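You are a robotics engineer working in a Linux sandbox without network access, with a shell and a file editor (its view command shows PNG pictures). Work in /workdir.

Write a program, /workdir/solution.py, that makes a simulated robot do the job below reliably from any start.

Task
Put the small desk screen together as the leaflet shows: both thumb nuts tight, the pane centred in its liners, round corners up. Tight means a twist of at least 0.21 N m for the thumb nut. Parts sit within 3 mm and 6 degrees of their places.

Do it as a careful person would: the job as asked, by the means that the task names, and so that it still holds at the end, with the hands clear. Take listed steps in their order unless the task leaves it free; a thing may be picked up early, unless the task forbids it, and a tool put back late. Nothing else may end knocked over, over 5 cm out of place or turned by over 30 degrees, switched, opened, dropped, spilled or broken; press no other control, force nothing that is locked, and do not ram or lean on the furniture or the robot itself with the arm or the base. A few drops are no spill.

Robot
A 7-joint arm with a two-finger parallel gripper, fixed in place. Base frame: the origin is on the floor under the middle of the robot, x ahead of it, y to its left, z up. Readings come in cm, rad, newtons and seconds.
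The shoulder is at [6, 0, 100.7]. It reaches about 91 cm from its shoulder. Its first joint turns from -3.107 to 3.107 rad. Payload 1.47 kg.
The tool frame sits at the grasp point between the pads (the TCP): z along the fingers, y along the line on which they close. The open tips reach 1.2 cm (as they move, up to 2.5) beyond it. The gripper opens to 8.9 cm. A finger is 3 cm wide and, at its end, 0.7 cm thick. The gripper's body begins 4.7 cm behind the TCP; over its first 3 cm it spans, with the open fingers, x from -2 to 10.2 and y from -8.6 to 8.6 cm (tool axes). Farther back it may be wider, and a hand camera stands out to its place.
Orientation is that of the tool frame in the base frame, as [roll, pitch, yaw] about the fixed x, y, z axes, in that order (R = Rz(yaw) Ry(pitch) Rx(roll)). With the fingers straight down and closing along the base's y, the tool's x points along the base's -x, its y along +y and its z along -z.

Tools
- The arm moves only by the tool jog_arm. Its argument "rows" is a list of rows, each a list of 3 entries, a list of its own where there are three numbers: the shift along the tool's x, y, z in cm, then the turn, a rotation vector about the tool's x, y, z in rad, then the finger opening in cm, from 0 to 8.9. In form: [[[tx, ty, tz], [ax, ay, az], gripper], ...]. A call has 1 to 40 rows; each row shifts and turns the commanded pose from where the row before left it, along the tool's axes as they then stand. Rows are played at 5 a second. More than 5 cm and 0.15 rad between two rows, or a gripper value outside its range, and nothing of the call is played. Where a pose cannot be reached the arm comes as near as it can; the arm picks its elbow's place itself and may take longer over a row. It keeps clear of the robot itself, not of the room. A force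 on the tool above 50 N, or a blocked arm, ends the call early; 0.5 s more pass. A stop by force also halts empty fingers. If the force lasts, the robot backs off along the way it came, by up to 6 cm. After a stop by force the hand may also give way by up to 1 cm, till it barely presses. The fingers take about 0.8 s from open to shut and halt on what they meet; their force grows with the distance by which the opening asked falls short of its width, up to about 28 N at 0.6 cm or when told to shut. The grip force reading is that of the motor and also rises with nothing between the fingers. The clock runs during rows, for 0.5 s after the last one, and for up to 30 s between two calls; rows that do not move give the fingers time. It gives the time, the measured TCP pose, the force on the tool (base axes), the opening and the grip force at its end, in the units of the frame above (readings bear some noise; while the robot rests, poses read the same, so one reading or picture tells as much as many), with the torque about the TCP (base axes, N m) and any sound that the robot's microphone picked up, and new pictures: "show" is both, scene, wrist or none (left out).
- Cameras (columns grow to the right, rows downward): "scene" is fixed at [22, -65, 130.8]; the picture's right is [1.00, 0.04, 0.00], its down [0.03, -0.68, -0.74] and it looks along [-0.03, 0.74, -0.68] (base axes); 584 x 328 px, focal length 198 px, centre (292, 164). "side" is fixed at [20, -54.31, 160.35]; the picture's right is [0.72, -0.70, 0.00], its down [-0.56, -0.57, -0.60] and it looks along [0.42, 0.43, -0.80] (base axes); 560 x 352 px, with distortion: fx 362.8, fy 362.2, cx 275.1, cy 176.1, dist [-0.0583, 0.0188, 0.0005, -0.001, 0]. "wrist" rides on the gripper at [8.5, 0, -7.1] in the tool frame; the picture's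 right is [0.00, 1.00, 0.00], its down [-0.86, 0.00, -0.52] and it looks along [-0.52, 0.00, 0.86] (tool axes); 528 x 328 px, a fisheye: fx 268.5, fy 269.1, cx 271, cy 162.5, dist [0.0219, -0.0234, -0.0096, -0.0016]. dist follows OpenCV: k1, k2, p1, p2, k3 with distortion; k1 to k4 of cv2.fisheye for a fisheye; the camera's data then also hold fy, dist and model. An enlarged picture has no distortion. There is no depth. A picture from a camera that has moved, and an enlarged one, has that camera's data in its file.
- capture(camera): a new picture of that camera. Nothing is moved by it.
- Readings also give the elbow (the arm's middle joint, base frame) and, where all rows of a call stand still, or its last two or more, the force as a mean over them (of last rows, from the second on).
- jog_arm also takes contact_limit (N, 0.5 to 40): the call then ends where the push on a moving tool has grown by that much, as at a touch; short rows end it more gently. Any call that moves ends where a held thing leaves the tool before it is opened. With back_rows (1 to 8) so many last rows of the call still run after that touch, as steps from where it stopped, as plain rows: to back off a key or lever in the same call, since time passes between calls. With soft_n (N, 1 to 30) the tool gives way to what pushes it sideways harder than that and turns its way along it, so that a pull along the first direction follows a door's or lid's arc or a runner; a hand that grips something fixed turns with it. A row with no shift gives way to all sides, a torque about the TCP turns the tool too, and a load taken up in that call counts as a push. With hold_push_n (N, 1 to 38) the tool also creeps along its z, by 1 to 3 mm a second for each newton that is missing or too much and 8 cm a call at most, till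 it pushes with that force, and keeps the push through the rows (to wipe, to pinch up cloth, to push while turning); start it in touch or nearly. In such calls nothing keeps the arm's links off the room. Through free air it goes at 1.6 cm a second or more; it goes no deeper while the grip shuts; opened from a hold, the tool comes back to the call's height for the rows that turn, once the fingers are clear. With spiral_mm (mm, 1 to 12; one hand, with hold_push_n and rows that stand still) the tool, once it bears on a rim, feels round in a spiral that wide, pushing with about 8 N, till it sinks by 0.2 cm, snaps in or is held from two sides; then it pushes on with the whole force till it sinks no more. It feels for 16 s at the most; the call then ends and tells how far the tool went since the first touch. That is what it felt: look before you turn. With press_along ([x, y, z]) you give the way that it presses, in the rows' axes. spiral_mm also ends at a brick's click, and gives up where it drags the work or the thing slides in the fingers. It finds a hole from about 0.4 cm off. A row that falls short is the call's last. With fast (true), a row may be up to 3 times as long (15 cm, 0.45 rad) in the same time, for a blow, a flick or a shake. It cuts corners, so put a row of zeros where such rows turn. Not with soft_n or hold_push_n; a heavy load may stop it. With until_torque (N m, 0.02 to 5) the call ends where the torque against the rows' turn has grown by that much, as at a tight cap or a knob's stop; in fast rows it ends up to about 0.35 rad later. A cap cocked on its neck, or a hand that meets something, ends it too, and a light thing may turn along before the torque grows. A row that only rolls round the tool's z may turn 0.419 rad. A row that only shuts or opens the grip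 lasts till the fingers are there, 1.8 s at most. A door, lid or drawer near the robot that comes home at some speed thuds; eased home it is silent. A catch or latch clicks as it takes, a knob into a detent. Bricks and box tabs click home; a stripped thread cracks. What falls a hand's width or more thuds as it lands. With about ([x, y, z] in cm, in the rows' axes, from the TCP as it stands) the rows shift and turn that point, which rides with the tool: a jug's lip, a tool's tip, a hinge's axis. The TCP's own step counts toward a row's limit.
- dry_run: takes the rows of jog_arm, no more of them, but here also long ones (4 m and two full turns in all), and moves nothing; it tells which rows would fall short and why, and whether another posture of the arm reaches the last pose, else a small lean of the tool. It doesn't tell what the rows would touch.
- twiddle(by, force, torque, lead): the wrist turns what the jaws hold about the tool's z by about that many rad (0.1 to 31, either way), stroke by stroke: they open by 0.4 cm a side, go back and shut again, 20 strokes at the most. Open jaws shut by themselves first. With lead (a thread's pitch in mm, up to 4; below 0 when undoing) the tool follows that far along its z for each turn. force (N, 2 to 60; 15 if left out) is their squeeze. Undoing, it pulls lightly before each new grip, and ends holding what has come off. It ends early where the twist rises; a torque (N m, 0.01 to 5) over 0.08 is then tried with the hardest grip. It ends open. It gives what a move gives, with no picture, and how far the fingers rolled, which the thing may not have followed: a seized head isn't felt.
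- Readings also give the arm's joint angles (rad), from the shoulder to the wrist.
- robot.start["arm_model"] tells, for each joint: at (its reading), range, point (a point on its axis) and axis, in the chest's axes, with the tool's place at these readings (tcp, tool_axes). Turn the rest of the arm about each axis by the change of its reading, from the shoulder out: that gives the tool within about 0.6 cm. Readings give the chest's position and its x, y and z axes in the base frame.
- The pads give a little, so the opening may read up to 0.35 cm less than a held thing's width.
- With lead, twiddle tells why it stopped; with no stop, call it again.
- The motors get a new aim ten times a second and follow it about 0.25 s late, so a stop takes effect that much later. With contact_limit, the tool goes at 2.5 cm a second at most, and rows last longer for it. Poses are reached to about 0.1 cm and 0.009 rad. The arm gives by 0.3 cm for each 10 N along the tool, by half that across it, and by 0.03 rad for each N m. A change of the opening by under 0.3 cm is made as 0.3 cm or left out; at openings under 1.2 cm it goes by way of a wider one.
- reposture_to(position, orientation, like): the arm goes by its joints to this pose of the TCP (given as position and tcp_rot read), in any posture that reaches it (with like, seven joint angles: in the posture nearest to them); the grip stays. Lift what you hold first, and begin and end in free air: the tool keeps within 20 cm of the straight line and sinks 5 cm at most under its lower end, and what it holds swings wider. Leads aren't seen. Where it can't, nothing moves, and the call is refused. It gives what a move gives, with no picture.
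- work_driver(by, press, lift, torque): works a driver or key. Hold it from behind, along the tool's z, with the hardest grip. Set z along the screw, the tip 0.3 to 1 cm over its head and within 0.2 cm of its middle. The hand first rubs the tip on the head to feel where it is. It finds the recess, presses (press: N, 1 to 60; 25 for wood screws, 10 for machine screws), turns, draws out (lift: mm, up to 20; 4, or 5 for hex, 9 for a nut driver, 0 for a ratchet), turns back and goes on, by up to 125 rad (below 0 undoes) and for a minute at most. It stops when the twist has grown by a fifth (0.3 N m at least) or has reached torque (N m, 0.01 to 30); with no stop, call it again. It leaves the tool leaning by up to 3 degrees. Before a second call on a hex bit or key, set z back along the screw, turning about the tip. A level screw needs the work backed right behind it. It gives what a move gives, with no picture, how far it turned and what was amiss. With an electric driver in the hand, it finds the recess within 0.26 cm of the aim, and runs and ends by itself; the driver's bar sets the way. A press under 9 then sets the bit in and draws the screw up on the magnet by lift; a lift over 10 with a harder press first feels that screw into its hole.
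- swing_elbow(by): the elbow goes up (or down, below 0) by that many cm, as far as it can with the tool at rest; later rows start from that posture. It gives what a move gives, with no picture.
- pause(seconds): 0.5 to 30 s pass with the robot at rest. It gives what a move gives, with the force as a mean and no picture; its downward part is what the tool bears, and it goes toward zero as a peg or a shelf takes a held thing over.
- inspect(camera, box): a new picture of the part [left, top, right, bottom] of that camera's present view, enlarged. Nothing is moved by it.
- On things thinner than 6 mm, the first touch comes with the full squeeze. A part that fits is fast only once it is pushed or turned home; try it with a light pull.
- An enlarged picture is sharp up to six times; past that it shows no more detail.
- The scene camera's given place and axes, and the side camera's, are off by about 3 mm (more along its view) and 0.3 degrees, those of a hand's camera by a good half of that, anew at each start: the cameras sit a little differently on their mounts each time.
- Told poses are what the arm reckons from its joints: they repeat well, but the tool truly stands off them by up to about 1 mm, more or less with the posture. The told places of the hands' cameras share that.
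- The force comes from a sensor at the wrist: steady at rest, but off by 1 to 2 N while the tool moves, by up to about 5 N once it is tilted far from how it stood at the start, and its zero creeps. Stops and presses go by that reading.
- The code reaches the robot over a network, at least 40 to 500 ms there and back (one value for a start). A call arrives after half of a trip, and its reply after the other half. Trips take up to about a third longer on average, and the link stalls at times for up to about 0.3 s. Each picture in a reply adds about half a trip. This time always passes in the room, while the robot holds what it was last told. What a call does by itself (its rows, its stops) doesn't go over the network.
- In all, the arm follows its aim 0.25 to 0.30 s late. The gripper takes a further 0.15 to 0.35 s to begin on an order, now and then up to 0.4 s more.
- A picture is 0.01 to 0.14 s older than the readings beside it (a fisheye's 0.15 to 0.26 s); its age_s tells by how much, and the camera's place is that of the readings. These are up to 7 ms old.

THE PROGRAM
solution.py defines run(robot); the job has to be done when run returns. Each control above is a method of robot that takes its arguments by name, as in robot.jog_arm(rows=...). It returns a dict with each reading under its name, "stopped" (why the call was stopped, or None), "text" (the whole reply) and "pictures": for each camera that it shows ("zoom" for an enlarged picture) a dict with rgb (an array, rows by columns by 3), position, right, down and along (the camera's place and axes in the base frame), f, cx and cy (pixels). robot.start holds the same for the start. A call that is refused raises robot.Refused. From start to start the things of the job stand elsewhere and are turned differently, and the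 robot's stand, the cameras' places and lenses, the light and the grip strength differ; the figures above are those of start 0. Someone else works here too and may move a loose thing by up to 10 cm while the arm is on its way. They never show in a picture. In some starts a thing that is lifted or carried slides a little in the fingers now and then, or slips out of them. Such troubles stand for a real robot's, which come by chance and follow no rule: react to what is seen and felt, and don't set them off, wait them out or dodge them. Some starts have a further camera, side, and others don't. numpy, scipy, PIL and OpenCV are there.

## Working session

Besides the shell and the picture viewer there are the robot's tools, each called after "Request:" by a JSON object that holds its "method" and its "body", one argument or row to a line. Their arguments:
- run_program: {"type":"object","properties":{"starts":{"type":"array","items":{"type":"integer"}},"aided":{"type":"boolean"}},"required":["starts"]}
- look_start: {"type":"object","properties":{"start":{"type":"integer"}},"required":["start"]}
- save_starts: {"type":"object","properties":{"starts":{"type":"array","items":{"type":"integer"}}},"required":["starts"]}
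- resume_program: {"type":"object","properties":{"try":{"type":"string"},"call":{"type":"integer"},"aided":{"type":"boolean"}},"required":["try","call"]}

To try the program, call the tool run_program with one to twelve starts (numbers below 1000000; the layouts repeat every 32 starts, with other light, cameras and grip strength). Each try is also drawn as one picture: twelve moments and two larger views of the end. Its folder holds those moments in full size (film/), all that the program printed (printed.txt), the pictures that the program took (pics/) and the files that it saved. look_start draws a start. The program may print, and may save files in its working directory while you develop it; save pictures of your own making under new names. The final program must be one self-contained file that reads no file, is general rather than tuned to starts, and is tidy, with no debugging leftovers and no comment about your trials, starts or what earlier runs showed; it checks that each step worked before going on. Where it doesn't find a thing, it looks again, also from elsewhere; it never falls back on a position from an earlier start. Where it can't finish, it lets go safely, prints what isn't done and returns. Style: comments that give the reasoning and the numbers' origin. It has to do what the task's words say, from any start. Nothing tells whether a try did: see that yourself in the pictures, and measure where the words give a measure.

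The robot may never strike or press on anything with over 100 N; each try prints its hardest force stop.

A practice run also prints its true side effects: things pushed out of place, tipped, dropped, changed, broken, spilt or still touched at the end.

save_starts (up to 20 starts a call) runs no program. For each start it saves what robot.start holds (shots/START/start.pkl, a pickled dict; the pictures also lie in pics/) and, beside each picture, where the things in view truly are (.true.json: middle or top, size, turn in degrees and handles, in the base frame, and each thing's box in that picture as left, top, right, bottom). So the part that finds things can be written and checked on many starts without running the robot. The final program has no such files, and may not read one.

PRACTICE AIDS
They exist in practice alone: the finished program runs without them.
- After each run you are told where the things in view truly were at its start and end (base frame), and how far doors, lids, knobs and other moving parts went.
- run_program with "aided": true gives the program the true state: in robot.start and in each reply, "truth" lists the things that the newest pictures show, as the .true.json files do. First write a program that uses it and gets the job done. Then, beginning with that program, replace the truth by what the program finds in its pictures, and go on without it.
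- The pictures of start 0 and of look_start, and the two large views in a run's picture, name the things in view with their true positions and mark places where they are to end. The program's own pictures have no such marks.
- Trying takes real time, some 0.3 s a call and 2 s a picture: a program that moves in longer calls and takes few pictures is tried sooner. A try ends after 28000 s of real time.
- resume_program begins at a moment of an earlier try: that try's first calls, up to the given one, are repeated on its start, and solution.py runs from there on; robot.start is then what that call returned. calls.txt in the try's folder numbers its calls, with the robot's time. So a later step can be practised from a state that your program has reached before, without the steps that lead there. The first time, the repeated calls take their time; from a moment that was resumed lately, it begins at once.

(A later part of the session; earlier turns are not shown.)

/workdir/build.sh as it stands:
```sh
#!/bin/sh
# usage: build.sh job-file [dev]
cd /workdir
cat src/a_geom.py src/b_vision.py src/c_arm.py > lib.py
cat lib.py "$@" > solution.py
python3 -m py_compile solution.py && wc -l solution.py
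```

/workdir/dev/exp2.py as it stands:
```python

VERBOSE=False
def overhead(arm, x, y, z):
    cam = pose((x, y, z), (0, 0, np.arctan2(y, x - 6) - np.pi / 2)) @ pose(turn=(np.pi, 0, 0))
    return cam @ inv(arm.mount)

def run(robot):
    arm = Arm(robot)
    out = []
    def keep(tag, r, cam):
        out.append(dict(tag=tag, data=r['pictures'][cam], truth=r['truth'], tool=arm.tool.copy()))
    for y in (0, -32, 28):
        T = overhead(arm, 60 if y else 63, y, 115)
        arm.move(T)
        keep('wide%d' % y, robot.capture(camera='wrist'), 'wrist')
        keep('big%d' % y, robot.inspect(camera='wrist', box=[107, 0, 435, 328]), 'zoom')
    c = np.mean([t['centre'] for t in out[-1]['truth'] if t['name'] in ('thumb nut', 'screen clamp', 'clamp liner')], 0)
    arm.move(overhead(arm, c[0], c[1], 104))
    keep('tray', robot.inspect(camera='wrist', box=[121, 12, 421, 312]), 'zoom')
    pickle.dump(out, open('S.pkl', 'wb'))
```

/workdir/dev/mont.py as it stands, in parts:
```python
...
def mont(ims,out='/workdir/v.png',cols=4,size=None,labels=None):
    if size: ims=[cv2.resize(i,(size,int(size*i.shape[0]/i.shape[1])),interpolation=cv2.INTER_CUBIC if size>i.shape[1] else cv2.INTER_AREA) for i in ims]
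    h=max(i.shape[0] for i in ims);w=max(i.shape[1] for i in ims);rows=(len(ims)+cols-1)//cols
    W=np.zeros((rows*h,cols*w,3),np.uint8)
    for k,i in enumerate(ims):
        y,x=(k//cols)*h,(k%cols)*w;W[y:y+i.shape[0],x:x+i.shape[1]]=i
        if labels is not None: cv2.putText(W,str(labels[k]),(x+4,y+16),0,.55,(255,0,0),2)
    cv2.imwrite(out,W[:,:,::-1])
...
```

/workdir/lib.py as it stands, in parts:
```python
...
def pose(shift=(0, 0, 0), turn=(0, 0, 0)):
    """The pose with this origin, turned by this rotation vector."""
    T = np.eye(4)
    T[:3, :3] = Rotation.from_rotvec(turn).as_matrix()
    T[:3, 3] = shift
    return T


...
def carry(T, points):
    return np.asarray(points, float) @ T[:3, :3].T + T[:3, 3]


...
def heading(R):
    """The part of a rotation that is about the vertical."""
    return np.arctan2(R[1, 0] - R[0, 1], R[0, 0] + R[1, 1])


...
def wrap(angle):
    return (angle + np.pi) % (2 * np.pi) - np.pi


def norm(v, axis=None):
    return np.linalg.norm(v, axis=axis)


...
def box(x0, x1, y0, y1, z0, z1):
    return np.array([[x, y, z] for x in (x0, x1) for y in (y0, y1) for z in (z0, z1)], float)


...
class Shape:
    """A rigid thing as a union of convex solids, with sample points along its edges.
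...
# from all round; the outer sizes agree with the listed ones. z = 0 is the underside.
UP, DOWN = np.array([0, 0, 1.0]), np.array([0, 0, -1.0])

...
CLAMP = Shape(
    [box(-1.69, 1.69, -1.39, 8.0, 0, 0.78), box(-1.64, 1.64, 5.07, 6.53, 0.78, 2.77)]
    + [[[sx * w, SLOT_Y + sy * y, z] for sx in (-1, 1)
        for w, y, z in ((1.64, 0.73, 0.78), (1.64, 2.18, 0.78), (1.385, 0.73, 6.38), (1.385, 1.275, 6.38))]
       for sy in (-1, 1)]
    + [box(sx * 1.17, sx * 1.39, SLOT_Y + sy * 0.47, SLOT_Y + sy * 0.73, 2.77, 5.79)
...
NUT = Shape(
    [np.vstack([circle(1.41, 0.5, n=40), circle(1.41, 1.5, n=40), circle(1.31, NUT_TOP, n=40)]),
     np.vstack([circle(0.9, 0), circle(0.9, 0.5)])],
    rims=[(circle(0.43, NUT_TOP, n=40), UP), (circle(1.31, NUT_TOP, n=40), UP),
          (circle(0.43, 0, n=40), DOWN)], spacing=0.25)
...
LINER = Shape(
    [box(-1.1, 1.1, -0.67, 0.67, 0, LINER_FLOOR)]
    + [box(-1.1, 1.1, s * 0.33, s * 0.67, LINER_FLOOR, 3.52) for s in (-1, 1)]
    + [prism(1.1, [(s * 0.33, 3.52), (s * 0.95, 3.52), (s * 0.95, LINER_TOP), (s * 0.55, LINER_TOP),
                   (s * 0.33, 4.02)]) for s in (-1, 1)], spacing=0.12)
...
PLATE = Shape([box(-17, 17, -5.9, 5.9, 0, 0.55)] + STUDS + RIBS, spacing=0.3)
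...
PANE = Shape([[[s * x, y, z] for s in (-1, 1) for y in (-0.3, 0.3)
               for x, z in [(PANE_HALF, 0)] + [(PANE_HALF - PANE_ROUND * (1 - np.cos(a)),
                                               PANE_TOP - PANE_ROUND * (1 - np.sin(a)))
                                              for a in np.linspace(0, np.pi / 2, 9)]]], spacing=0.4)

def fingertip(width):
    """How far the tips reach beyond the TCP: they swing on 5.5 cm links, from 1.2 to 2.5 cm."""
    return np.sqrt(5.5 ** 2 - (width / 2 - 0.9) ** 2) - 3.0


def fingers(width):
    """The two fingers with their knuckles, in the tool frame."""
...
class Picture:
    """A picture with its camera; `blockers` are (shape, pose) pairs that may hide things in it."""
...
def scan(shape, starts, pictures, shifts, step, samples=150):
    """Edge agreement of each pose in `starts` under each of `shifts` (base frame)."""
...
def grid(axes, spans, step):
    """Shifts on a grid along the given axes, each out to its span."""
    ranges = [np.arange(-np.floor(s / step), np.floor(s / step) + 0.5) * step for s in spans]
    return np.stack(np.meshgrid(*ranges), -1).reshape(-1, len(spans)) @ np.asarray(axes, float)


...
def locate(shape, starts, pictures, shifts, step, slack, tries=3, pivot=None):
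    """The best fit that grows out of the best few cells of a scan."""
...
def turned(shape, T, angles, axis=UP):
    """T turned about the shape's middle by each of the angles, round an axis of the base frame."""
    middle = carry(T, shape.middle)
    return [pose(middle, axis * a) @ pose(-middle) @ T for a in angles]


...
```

Request:
{"method": "run_program", "body": {
  "starts": [0,1,3,4,6,8,13,16,20,24,26,29],
  "aided": true
}}

```text
start 0: the program ran to its end; ended at 18 s after 11 calls; force stops 0; side effects: none; picture: runs/008_start0/film.png
truly, at the start (base frame, cm): screen foot plate middle [67.2, -21.6, 76.5], turned -65.0 degrees; screen clamp middle [71.8, 20.1, 78.6], turned -84.0 degrees; clamp liner middle [61.8, 22.3, 77.6], turned -78.0 degrees; screen clamp middle [71.9, 11.1, 78.6], turned -95.0 degrees; clamp liner middle [61.8, 17.3, 77.6], turned -110.0 degrees; frosted pane middle [62.0, -48.5, 84.7], turned 4.0 degrees; thumb nut middle [61.9, 11.8, 76.2], turned -90.0 degrees; thumb nut middle [61.9, 6.6, 76.2], turned -90.0 degrees; parts tray middle [68.3, 14.3, 75.5], turned -90.0 degrees
truly, at the end (base frame, cm): screen foot plate middle [67.2, -21.6, 76.5], turned -65.0 degrees; screen clamp middle [71.8, 20.1, 78.6], turned -84.0 degrees; clamp liner middle [61.8, 22.3, 77.6], turned -78.0 degrees; screen clamp middle [71.9, 11.1, 78.6], turned -95.0 degrees; clamp liner middle [61.8, 17.3, 77.6], turned -110.0 degrees; frosted pane middle [62.0, -48.5, 84.7], turned 4.0 degrees; thumb nut middle [61.9, 11.8, 76.2], turned -90.0 degrees; thumb nut middle [61.9, 6.6, 76.2], turned -90.0 degrees; parts tray middle [68.3, 14.3, 75.5], turned -90.0 degrees; leaflet middle [91.7, -13.9, 88.3],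 turned -91.0 degrees

start 1: the program ran to its end; ended at 17 s after 11 calls; force stops 0; side effects: none; picture: runs/008_start1/film.png
truly, at the start (base frame, cm): screen foot plate middle [69.5, -16.5, 76.5], turned 77.0 degrees; screen clamp middle [67.8, 26.0, 78.6], turned -83.0 degrees; clamp liner middle [57.8, 28.1, 77.6], turned -77.0 degrees; screen clamp middle [67.9, 17.0, 78.6], turned -94.0 degrees; clamp liner middle [57.8, 23.1, 77.6], turned -109.0 degrees; frosted pane middle [62.5, -47.2, 84.7], turned 0.0 degrees; thumb nut middle [57.9, 17.6, 76.2], turned -89.0 degrees; thumb nut middle [58.0, 12.4, 76.2], turned -89.0 degrees; pane stand middle [62.5, -47.2, 77.2], turned -90.0 degrees
truly, at the end (base frame, cm): screen foot plate middle [69.5, -16.5, 76.5], turned 77.0 degrees; screen clamp middle [67.8, 26.0, 78.6], turned -83.0 degrees; clamp liner middle [57.8, 28.1, 77.6], turned -77.0 degrees; screen clamp middle [67.9, 17.0, 78.6], turned -94.0 degrees; clamp liner middle [57.8, 23.1, 77.6], turned -109.0 degrees; frosted pane middle [62.5, -47.2, 84.7], turned 0.0 degrees; thumb nut middle [57.9, 17.6, 76.2], turned -89.0 degrees; thumb nut middle [58.0, 12.4, 76.2], turned -89.0 degrees; parts tray middle [64.4, 20.2, 75.5], turned -89.0 degrees; leaflet middle [92.7, -8.3, 88.3], turned -94.0 degrees

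start 3: the program ran to its end; ended at 17 s after 11 calls; force stops 0; side effects: none; picture: runs/008_start3/film.png
truly, at the start (base frame, cm): screen foot plate middle [66.2, -14.0, 76.5], turned 115.0 degrees; screen clamp middle [68.2, 25.7, 78.6], turned -81.0 degrees; clamp liner middle [58.1, 27.4, 77.6], turned -75.0 degrees; screen clamp middle [68.7, 16.7, 78.6], turned -92.0 degrees; clamp liner middle [58.4, 22.4, 77.6], turned -107.0 degrees; frosted pane middle [68.7, -48.4, 84.7], turned -22.0 degrees; thumb nut middle [58.7, 16.9, 76.2], turned -87.0 degrees; thumb nut middle [59.0, 11.7, 76.2], turned -87.0 degrees
truly, at the end (base frame, cm): screen foot plate middle [66.2, -14.0, 76.5], turned 115.0 degrees; screen clamp middle [68.2, 25.7, 78.6], turned -81.0 degrees; clamp liner middle [58.1, 27.4, 77.6], turned -75.0 degrees; screen clamp middle [68.7, 16.7, 78.6], turned -92.0 degrees; clamp liner middle [58.4, 22.4, 77.6], turned -107.0 degrees; frosted pane middle [68.7, -48.4, 84.7], turned -22.0 degrees; thumb nut middle [58.7, 16.9, 76.2], turned -87.0 degrees; thumb nut middle [59.0, 11.7, 76.2], turned -87.0 degrees; parts tray middle [65.0, 19.7, 75.5], turned -87.0 degrees; leaflet middle [90.4, -6.3, 88.3], turned -91.0 degrees

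start 4: the program ran to its end; ended at 17 s after 11 calls; force stops 0; side effects: none; picture: runs/008_start4/film.png
truly, at the start (base frame, cm): screen foot plate middle [63.1, -9.7, 76.5], turned -117.0 degrees; screen clamp middle [70.1, 31.7, 78.6], turned -81.0 degrees; clamp liner middle [60.0, 33.4, 77.6], turned -75.0 degrees; screen clamp middle [70.6, 22.7, 78.6], turned -92.0 degrees; clamp liner middle [60.3, 28.4, 77.6], turned -107.0 degrees; frosted pane middle [69.1, -43.9, 84.7], turned 8.0 degrees; thumb nut middle [60.5, 22.9, 76.2], turned -87.0 degrees; thumb nut middle [60.8, 17.7, 76.2], turned -87.0 degrees
truly, at the end (base frame, cm): screen foot plate middle [63.1, -9.7, 76.5], turned -117.0 degrees; screen clamp middle [70.1, 31.7, 78.6], turned -81.0 degrees; clamp liner middle [60.0, 33.4, 77.6], turned -75.0 degrees; screen clamp middle [70.6, 22.7, 78.6], turned -92.0 degrees; clamp liner middle [60.3, 28.4, 77.6], turned -107.0 degrees; frosted pane middle [69.1, -43.9, 84.7], turned 8.0 degrees; thumb nut middle [60.5, 22.9, 76.2], turned -87.0 degrees; thumb nut middle [60.8, 17.7, 76.2], turned -87.0 degrees; parts tray middle [66.9, 25.8, 75.5], turned -87.0 degrees; leaflet middle [90.2, -7.9, 88.3], turned -90.0 degrees

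start 6: the program ran to its end; ended at 21 s after 11 calls; force stops 0; side effects: none; picture: runs/008_start6/film.png
truly, at the start (base frame, cm): screen foot plate middle [58.5, -17.7, 76.5], turned -86.0 degrees; screen clamp middle [58.9, 20.4, 78.6], turned -82.0 degrees; clamp liner middle [48.8, 22.2, 77.6], turned -76.0 degrees; screen clamp middle [59.2, 11.4, 78.6], turned -93.0 degrees; clamp liner middle [49.0, 17.2, 77.6], turned -108.0 degrees; frosted pane middle [49.9, -45.9, 84.7], turned -1.0 degrees; thumb nut middle [49.2, 11.7, 76.2], turned -88.0 degrees; thumb nut middle [49.4, 6.5, 76.2], turned -88.0 degrees; pane stand middle [49.9, -45.9, 77.2], turned -91.0 degrees; leaflet middle [81.5, -17.5, 88.3], turned -85.0 degrees
truly, at the end (base frame, cm): screen foot plate middle [58.5, -17.7, 76.5], turned -86.0 degrees; screen clamp middle [58.9, 20.4, 78.6], turned -82.0 degrees; clamp liner middle [48.8, 22.2, 77.6], turned -76.0 degrees; screen clamp middle [59.2, 11.4, 78.6], turned -93.0 degrees; clamp liner middle [49.0, 17.2, 77.6], turned -108.0 degrees; frosted pane middle [49.9, -45.9, 84.7], turned -1.0 degrees; thumb nut middle [49.2, 11.7, 76.2], turned -88.0 degrees; thumb nut middle [49.4, 6.5, 76.2], turned -88.0 degrees; parts tray middle [55.6, 14.5, 75.5], turned -88.0 degrees
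truly, parts that move: spray trigger turns from 0 (shut) to 19 (open) degrees: -0 at the start, -0 to -0 on the way, -0 at the end

start 8: the program ran to its end; ended at 18 s after 11 calls; force stops 0; side effects: none; picture: runs/008_start8/film.png
truly, at the start (base frame, cm): screen foot plate middle [58.2, -23.0, 76.5], turned -135.0 degrees; screen clamp middle [59.9, 19.0, 78.6], turned -62.0 degrees; clamp liner middle [49.8, 17.3, 77.6], turned -56.0 degrees; screen clamp middle [63.3, 10.6, 78.6], turned -73.0 degrees; clamp liner middle [51.6, 12.7, 77.6], turned -88.0 degrees; frosted pane middle [61.2, -50.4, 84.7], turned -6.0 degrees; thumb nut middle [53.7, 7.6, 76.2], turned -68.0 degrees; thumb nut middle [55.7, 2.8, 76.2], turned -68.0 degrees; pane stand middle [61.2, -50.4, 77.2], turned -96.0 degrees
truly, at the end (base frame, cm): screen foot plate middle [58.2, -23.0, 76.5], turned -135.0 degrees; screen clamp middle [59.9, 19.0, 78.6], turned -62.0 degrees; clamp liner middle [49.8, 17.3, 77.6], turned -56.0 degrees; screen clamp middle [63.3, 10.6, 78.6], turned -73.0 degrees; clamp liner middle [51.6, 12.7, 77.6], turned -88.0 degrees; frosted pane middle [61.2, -50.4, 84.7], turned -6.0 degrees; thumb nut middle [53.7, 7.6, 76.2], turned -68.0 degrees; thumb nut middle [55.7, 2.8, 76.2], turned -68.0 degrees; parts tray middle [58.8, 12.3, 75.5], turned -68.0 degrees; leaflet middle [87.8, -13.1, 88.3], turned -87.0 degrees

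start 13: the program ran to its end; ended at 21 s after 11 calls; force stops 0; side effects: none; picture: runs/008_start13/film.png
truly, at the start (base frame, cm): screen foot plate middle [59.5, -7.1, 76.5], turned 123.0 degrees; screen clamp middle [63.4, 31.6, 78.6], turned -86.0 degrees; clamp liner middle [53.5, 34.2, 77.6], turned -80.0 degrees; screen clamp middle [63.1, 22.5, 78.6], turned -97.0 degrees; clamp liner middle [53.3, 29.2, 77.6], turned -112.0 degrees; frosted pane middle [59.2, -38.8, 84.7], turned 13.0 degrees; thumb nut middle [53.2, 23.7, 76.2], turned -92.0 degrees; thumb nut middle [53.0, 18.5, 76.2], turned -92.0 degrees; parts tray middle [59.7, 25.9, 75.5], turned -92.0 degrees
truly, at the end (base frame, cm): screen foot plate middle [59.5, -7.1, 76.5], turned 123.0 degrees; screen clamp middle [63.4, 31.6, 78.6], turned -86.0 degrees; clamp liner middle [53.5, 34.2, 77.6], turned -80.0 degrees; screen clamp middle [63.1, 22.5, 78.6], turned -97.0 degrees; clamp liner middle [53.3, 29.2, 77.6], turned -112.0 degrees; frosted pane middle [59.2, -38.8, 84.7], turned 13.0 degrees; thumb nut middle [53.2, 23.7, 76.2], turned -92.0 degrees; thumb nut middle [53.0, 18.5, 76.2], turned -92.0 degrees; parts tray middle [59.7, 25.9, 75.5], turned -92.0 degrees
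truly, parts that move: spray trigger turns from 0 (shut) to 19 (open) degrees: -0 at the start, -0 to -0 on the way, -0 at the end

start 16: the program ran to its end; ended at 18 s after 11 calls; force stops 0; side effects: none; picture: runs/008_start16/film.png
truly, at the start (base frame, cm): screen foot plate middle [71.4, -10.7, 76.5], turned 82.0 degrees; screen clamp middle [68.8, 31.5, 78.6], turned -72.0 degrees; clamp liner middle [58.5, 31.6, 77.6], turned -66.0 degrees; screen clamp middle [70.6, 22.7, 78.6], turned -83.0 degrees; clamp liner middle [59.5, 26.7, 77.6], turned -98.0 degrees; frosted pane middle [67.7, -40.7, 84.7], turned 28.0 degrees; thumb nut middle [60.7, 21.3, 76.2], turned -78.0 degrees; thumb nut middle [61.8, 16.3, 76.2], turned -78.0 degrees
truly, at the end (base frame, cm): screen foot plate middle [71.4, -10.7, 76.5], turned 82.0 degrees; screen clamp middle [68.8, 31.5, 78.6], turned -72.0 degrees; clamp liner middle [58.5, 31.6, 77.6], turned -66.0 degrees; screen clamp middle [70.6, 22.7, 78.6], turned -83.0 degrees; clamp liner middle [59.5, 26.7, 77.6], turned -98.0 degrees; frosted pane middle [67.7, -40.7, 84.7], turned 28.0 degrees; thumb nut middle [60.7, 21.3, 76.2], turned -78.0 degrees; thumb nut middle [61.8, 16.3, 76.2], turned -78.0 degrees; parts tray middle [66.5, 25.1, 75.5], turned -78.0 degrees

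start 20: the program ran to its end; ended at 18 s after 11 calls; force stops 0; side effects: none; picture: runs/008_start20/film.png
truly, at the start (base frame, cm): screen foot plate middle [70.4, -20.0, 76.5], turned 79.0 degrees; screen clamp middle [73.4, 22.8, 78.6], turned -83.0 degrees; clamp liner middle [63.3, 25.0, 77.6], turned -77.0 degrees; screen clamp middle [73.5, 13.8, 78.6], turned -94.0 degrees; clamp liner middle [63.4, 20.0, 77.6], turned -109.0 degrees; frosted pane middle [72.0, -50.5, 84.7], turned -19.0 degrees; thumb nut middle [63.5, 14.5, 76.2], turned -89.0 degrees; thumb nut middle [63.5, 9.3, 76.2], turned -89.0 degrees; parts tray middle [69.9, 17.0, 75.5], turned -89.0 degrees
truly, at the end (base frame, cm): screen foot plate middle [70.4, -20.0, 76.5], turned 79.0 degrees; screen clamp middle [73.4, 22.8, 78.6], turned -83.0 degrees; clamp liner middle [63.3, 25.0, 77.6], turned -77.0 degrees; screen clamp middle [73.5, 13.8, 78.6], turned -94.0 degrees; clamp liner middle [63.4, 20.0, 77.6], turned -109.0 degrees; frosted pane middle [72.0, -50.5, 84.7], turned -19.0 degrees; thumb nut middle [63.5, 14.5, 76.2], turned -89.0 degrees; thumb nut middle [63.5, 9.3, 76.2], turned -89.0 degrees; parts tray middle [69.9, 17.0, 75.5], turned -89.0 degrees

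start 24: the program ran to its end; ended at 20 s after 11 calls; force stops 0; side effects: none; picture: runs/008_start24/film.png
truly, at the start (base frame, cm): screen foot plate middle [53.6, -3.8, 76.5], turned -96.0 degrees; screen clamp middle [59.6, 37.7, 78.6], turned -84.0 degrees; clamp liner middle [49.6, 39.9, 77.6], turned -78.0 degrees; screen clamp middle [59.7, 28.7, 78.6], turned -95.0 degrees; clamp liner middle [49.6, 34.9, 77.6], turned -110.0 degrees; frosted pane middle [55.8, -35.9, 84.7], turned 9.0 degrees; thumb nut middle [49.7, 29.4, 76.2], turned -90.0 degrees; thumb nut middle [49.7, 24.2, 76.2], turned -90.0 degrees
truly, at the end (base frame, cm): screen foot plate middle [53.6, -3.8, 76.5], turned -96.0 degrees; screen clamp middle [59.6, 37.7, 78.6], turned -84.0 degrees; clamp liner middle [49.6, 39.9, 77.6], turned -78.0 degrees; screen clamp middle [59.7, 28.7, 78.6], turned -95.0 degrees; clamp liner middle [49.6, 34.9, 77.6], turned -110.0 degrees; frosted pane middle [55.8, -35.9, 84.7], turned 9.0 degrees; thumb nut middle [49.7, 29.4, 76.2], turned -90.0 degrees; thumb nut middle [49.7, 24.2, 76.2], turned -90.0 degrees; parts tray middle [56.2, 31.9, 75.5], turned -90.0 degrees; leaflet middle [80.5, 0.1, 88.3], turned -91.0 degrees
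truly, parts that move: spray trigger turns from 0 (shut) to 19 (open) degrees: -0 at the start, -0 to -0 on the way, -0 at the end; spray nozzle turns from 0 (shut) to 90 (open) degrees: 0 at the start, 0 to 0 on the way, 0 at the end

start 26: the program ran to its end; ended at 21 s after 11 calls; force stops 0; side effects: none; picture: runs/008_start26/film.png
truly, at the start (base frame, cm): screen foot plate middle [54.7, -21.2, 76.5], turned 78.0 degrees; screen clamp middle [59.0, 21.1, 78.6], turned -85.0 degrees; clamp liner middle [49.0, 23.5, 77.6], turned -79.0 degrees; screen clamp middle [58.9, 12.1, 78.6], turned -96.0 degrees; clamp liner middle [48.9, 18.5, 77.6], turned -111.0 degrees; frosted pane middle [51.8, -53.3, 84.7], turned 10.0 degrees; thumb nut middle [48.9, 13.0, 76.2], turned -91.0 degrees; thumb nut middle [48.8, 7.8, 76.2], turned -91.0 degrees; pane stand middle [51.8, -53.3, 77.2], turned -80.0 degrees
truly, at the end (base frame, cm): screen foot plate middle [54.7, -21.2, 76.5], turned 78.0 degrees; screen clamp middle [59.0, 21.1, 78.6], turned -85.0 degrees; clamp liner middle [49.0, 23.5, 77.6], turned -79.0 degrees; screen clamp middle [58.9, 12.1, 78.6], turned -96.0 degrees; clamp liner middle [48.9, 18.5, 77.6], turned -111.0 degrees; frosted pane middle [51.8, -53.3, 84.7], turned 10.0 degrees; thumb nut middle [48.9, 13.0, 76.2], turned -91.0 degrees; thumb nut middle [48.8, 7.8, 76.2], turned -91.0 degrees; parts tray middle [55.4, 15.4, 75.5], turned -91.0 degrees
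truly, parts that move: spray trigger turns from 0 (shut) to 19 (open) degrees: -0 at the start, -0 to -0 on the way, -0 at the end

start 29: the program ran to its end; ended at 17 s after 11 calls; force stops 0; side effects: none; picture: runs/008_start29/film.png
truly, at the start (base frame, cm): screen foot plate middle [58.6, -1.4, 76.5], turned -119.0 degrees; screen clamp middle [62.8, 38.6, 78.6], turned -70.0 degrees; clamp liner middle [52.5, 38.4, 77.6], turned -64.0 degrees; screen clamp middle [64.9, 29.9, 78.6], turned -81.0 degrees; clamp liner middle [53.7, 33.5, 77.6], turned -96.0 degrees; frosted pane middle [60.2, -33.4, 84.7], turned -14.0 degrees; thumb nut middle [55.0, 28.2, 76.2], turned -76.0 degrees; thumb nut middle [56.3, 23.1, 76.2], turned -76.0 degrees; parts tray middle [60.7, 32.2, 75.5], turned -76.0 degrees; leaflet middle [86.9, 7.5, 88.3], turned -89.0 degrees
truly, at the end (base frame, cm): screen foot plate middle [58.6, -1.4, 76.5], turned -119.0 degrees; screen clamp middle [62.8, 38.6, 78.6], turned -70.0 degrees; clamp liner middle [52.5, 38.4, 77.6], turned -64.0 degrees; screen clamp middle [64.9, 29.9, 78.6], turned -81.0 degrees; clamp liner middle [53.7, 33.5, 77.6], turned -96.0 degrees; frosted pane middle [60.2, -33.4, 84.7], turned -14.0 degrees; thumb nut middle [55.0, 28.2, 76.2], turned -76.0 degrees; thumb nut middle [56.3, 23.1, 76.2], turned -76.0 degrees; parts tray middle [60.7, 32.2, 75.5], turned -76.0 degrees; leaflet middle [86.9, 7.5, 88.3], turned -89.0 degrees
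truly, parts that move: spray trigger turns from 0 (shut) to 19 (open) degrees: -0 at the start, -0 to -0 on the way, -0 at the end; spray nozzle turns from 0 (shut) to 90 (open) degrees: 0 at the start, 0 to 0 on the way, 0 at the end
```

```bash
cd /workdir; python3 -c "
import pickle,numpy as np
from dev.mont import mont
ims=[];L=[]
for s in (0,3,8,20):
    S=pickle.load(open(f'runs/008_start{s}/S.pkl','rb'))
    for p in S:
        if p['tag'] in('wide0','big-32','big28','tray'): ims.append(p['data']['rgb']);L.append(f'{s} '+p['tag'])
mont(ims,labels=L,cols=4,size=400)
"
```

```text
(no output)
```

View /workdir/v.png

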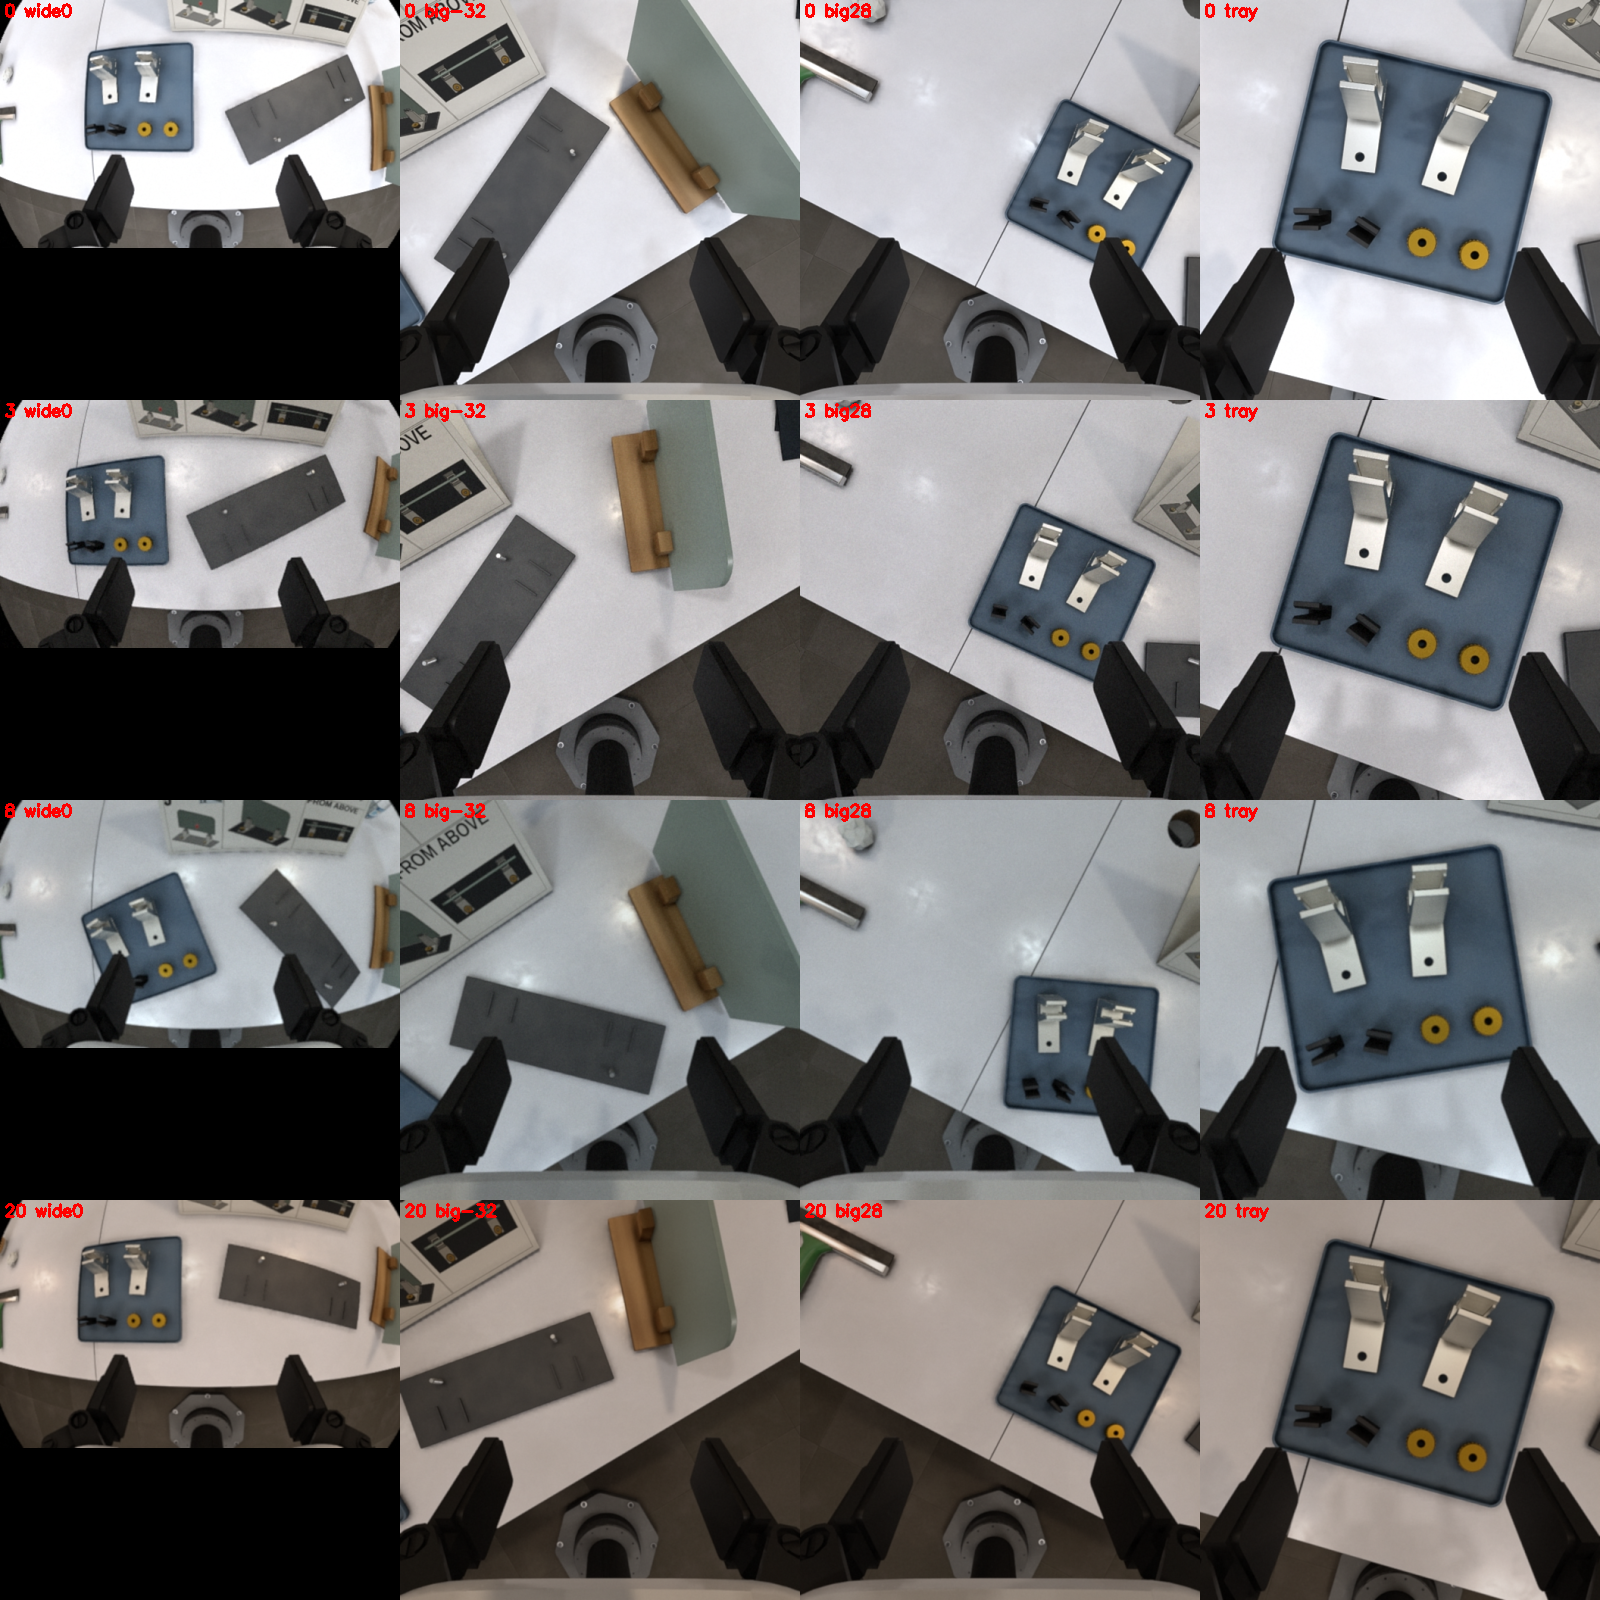

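```bash
cd /workdir; python3 - <<'E'
import re
s=open('src/b_vision.py').read()
s+='''

def search(shape, rests, pictures, centre, spans, step, turns, slack, tries=6):
    """Fits of a shape anywhere on a level rectangle, the best first, one for each place.

    `rests` are its ways to lie at the origin, and each may be turned by up to `turns` rad.
    Which edges show depends on the place, so the rectangle is scanned tile by tile.
    """
    angles = np.linspace(0, turns, int(turns * shape.radius / (1.3 * step)) + 1, endpoint=False)
    poses = [pose(turn=UP * a) @ rest for rest in rests for a in angles]
    shifts = grid(LEVEL, (10 * step, 10 * step), step)
    counts = np.ceil(np.asarray(spans) / (10.5 * step))
    cells = []
    for tile in np.ndindex(*counts.astype(int)):
        origin = centre + (tile - (counts - 1) / 2) * 21 * step @ LEVEL
        scores = scan(shape, [pose(origin) @ T for T in poses], pictures, shifts, step, 80)
        cells += [(scores[i, j], origin + shifts[j], poses[i]) for j, i in enumerate(scores.argmax(0))]
    cells.sort(key=lambda cell: -cell[0])
    places, fits = [], []
    for _, place, T in cells:
        if all(norm(place - other) > 0.5 * shape.radius for other in places):
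            places.append(place)
            starts = turned(shape, pose(place) @ T, angles - turns / 2 if len(angles) > 1 else [0])
            fits.append(locate(shape, starts, pictures, grid(LEVEL, (step, step), step / 2), step / 2, slack))
            if len(fits) == tries:
                break
    return sorted(fits, key=lambda fit: -fit.share)
'''
open('src/b_vision.py','w').write(s)
s=open('src/a_geom.py').read()
s=s.replace('UP, DOWN = np.array([0, 0, 1.0]), np.array([0, 0, -1.0])','UP, DOWN, LEVEL = np.array([0, 0, 1.0]), np.array([0, 0, -1.0]), np.eye(3)[:2]')
s=s.replace('''

def fingertip(width):''','''
# Tray: only its rim is fitted.
TRAY_FLOOR = 0.4
TRAY = Shape([box(-12, 12, -11, 11, 0, 1.1)], spacing=0.5)


def fingertip(width):''')
open('src/a_geom.py','w').write(s)
E
./build.sh dev/exp2.py dev/debug.py
cat > t.py <<'E'
from lib import *
import pickle,time,sys
from dev.truth import truth
np.set_printoptions(precision=1,suppress=True)
def pic(p):
    P=Picture(p['data']);P.blockers.append((fingers(8.9),p['tool']));return P
ON=(2,2,.2,.004,.004,.3)
def rest(shape): return pose((-shape.middle[0],-shape.middle[1],0))
def rep(name,shape,fits,tr,t0):
    out=[]
    for f in fits[:4]:
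        m=carry(f.pose,shape.middle)
        d=[np.hypot(*(m[:2]-t['centre'][:2])) for t in tr]; k=np.argmin(d)
        out.append(f"{f.share:.2f}/{f.count}"+(f"[{d[k]:.1f},{np.degrees(wrap(heading(f.pose)-np.radians(tr[k]['yaw']))):.0f}]" if d[k]<3 else ''))
    print(f'  {name} {time.time()-t0:.1f}s',*out)
for s in map(int,sys.argv[1:]):
    S={p['tag']:p for p in pickle.load(open(f'runs/008_start{s}/S.pkl','rb'))}
    tr={(t['name'],tuple(t['centre'])):t for p in S.values() for t in p['truth']}.values()
    g=lambda n:[t for t in tr if t['name']==n]
    print(s)
    W=[pic(S[k]) for k in('wide0',)]
    t0=time.time();rep('plate',PLATE,search(PLATE,[np.eye(4)],W,np.array([63,0,75]),(15,45),1.5,2*np.pi,ON,3),g('screen foot plate'),t0)
    t0=time.time();rep('tray',TRAY,search(TRAY,[np.eye(4)],W,np.array([63,0,75]),(15,45),1.5,np.pi,ON,3),g('parts tray'),t0)
    W=[pic(S[k]) for k in('wide0','wide-32')]
    t0=time.time();rep('pane',PANE,search(PANE,[np.eye(4)],W,np.array([63,-30,76.2]),(15,30),1.5,np.pi,ON,3),g('frosted pane'),t0)
    W=[pic(S['tray'])];c=np.array([*g('parts tray')[0]['centre'][:2],75.4])
    t0=time.time();rep('clamp',CLAMP,search(CLAMP,[rest(CLAMP)],W,c,(12,12),.6,2*np.pi,ON,4),g('screen clamp'),t0)
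    t0=time.time();rep('nut',NUT,search(NUT,[np.eye(4)],W,c,(12,12),.3,0,ON,4),g('thumb nut'),t0)
    t0=time.time();rep('liner',LINER,search(LINER,[np.eye(4)],W,c,(12,12),.3,np.pi,ON,6),g('clamp liner'),t0)
E
python3 t.py 0 3 8 20
```

```text
635 solution.py
0
  plate 2.0s 0.99/652[0.1,0] 0.54/541 0.45/654
  tray 0.6s 0.95/221[0.1,-179] 0.77/174 0.57/183
  pane 1.1s 0.95/336[0.1,0] 0.38/375 0.37/360
  clamp 2.0s 0.89/788[0.0,0] 0.85/776[0.1,0] 0.40/655[2.6,7] 0.24/796
  nut 0.2s 0.94/186[0.1,79] 0.91/176[0.1,90] 0.60/176 0.50/186[1.2,88]
  liner 1.5s 0.93/271[0.1,-179] 0.85/193[0.1,-180] 0.66/350 0.56/300
3
  plate 2.1s 0.90/596[0.4,-0] 0.47/680 0.34/646
  tray 0.7s 0.96/212[0.1,-180] 0.55/177 0.43/226
  pane 1.2s 0.79/292[0.4,180] 0.30/358 0.24/487
  clamp 2.1s 0.87/781[0.3,0] 0.87/786[0.3,-0] 0.23/792 0.22/803
  nut 0.3s 0.93/186[0.4,77] 0.93/176[0.3,87] 0.60/176 0.34/176
  liner 1.6s 0.94/260[0.3,-180] 0.87/178[0.3,180] 0.61/344 0.59/345
8
  plate 2.1s 0.91/579[0.2,0] 0.43/768 0.40/769
  tray 0.6s 0.97/196[0.3,-180] 0.55/233 0.36/282
  pane 1.1s 0.80/330[0.3,-179] 0.45/330 0.41/353
  clamp 2.1s 0.84/788[0.1,-0] 0.81/774[0.2,0] 0.63/804 0.37/477
  nut 0.2s 0.94/186[0.2,70] 0.93/176[0.2,68] 0.54/176 0.00/0
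  liner 1.7s 0.92/270[0.1,-179] 0.83/193[0.1,180] 0.69/281[2.4,-170] 0.58/313
20
  plate 2.3s 0.99/770[0.2,0] 0.54/770 0.44/717
  tray 0.7s 0.96/230[0.3,180] 0.64/278 0.50/232
  pane 1.4s 0.59/277 0.41/476 0.36/266
  clamp 2.1s 0.87/787[0.1,-0] 0.85/775[0.1,-0] 0.42/673[2.6,1] 0.24/797
  nut 0.2s 0.92/186[0.1,81] 0.91/176[0.1,89] 0.56/176 0.33/177
  liner 1.5s 0.91/261[0.0,-179] 0.82/193[0.0,180] 0.62/345 0.56/351
```

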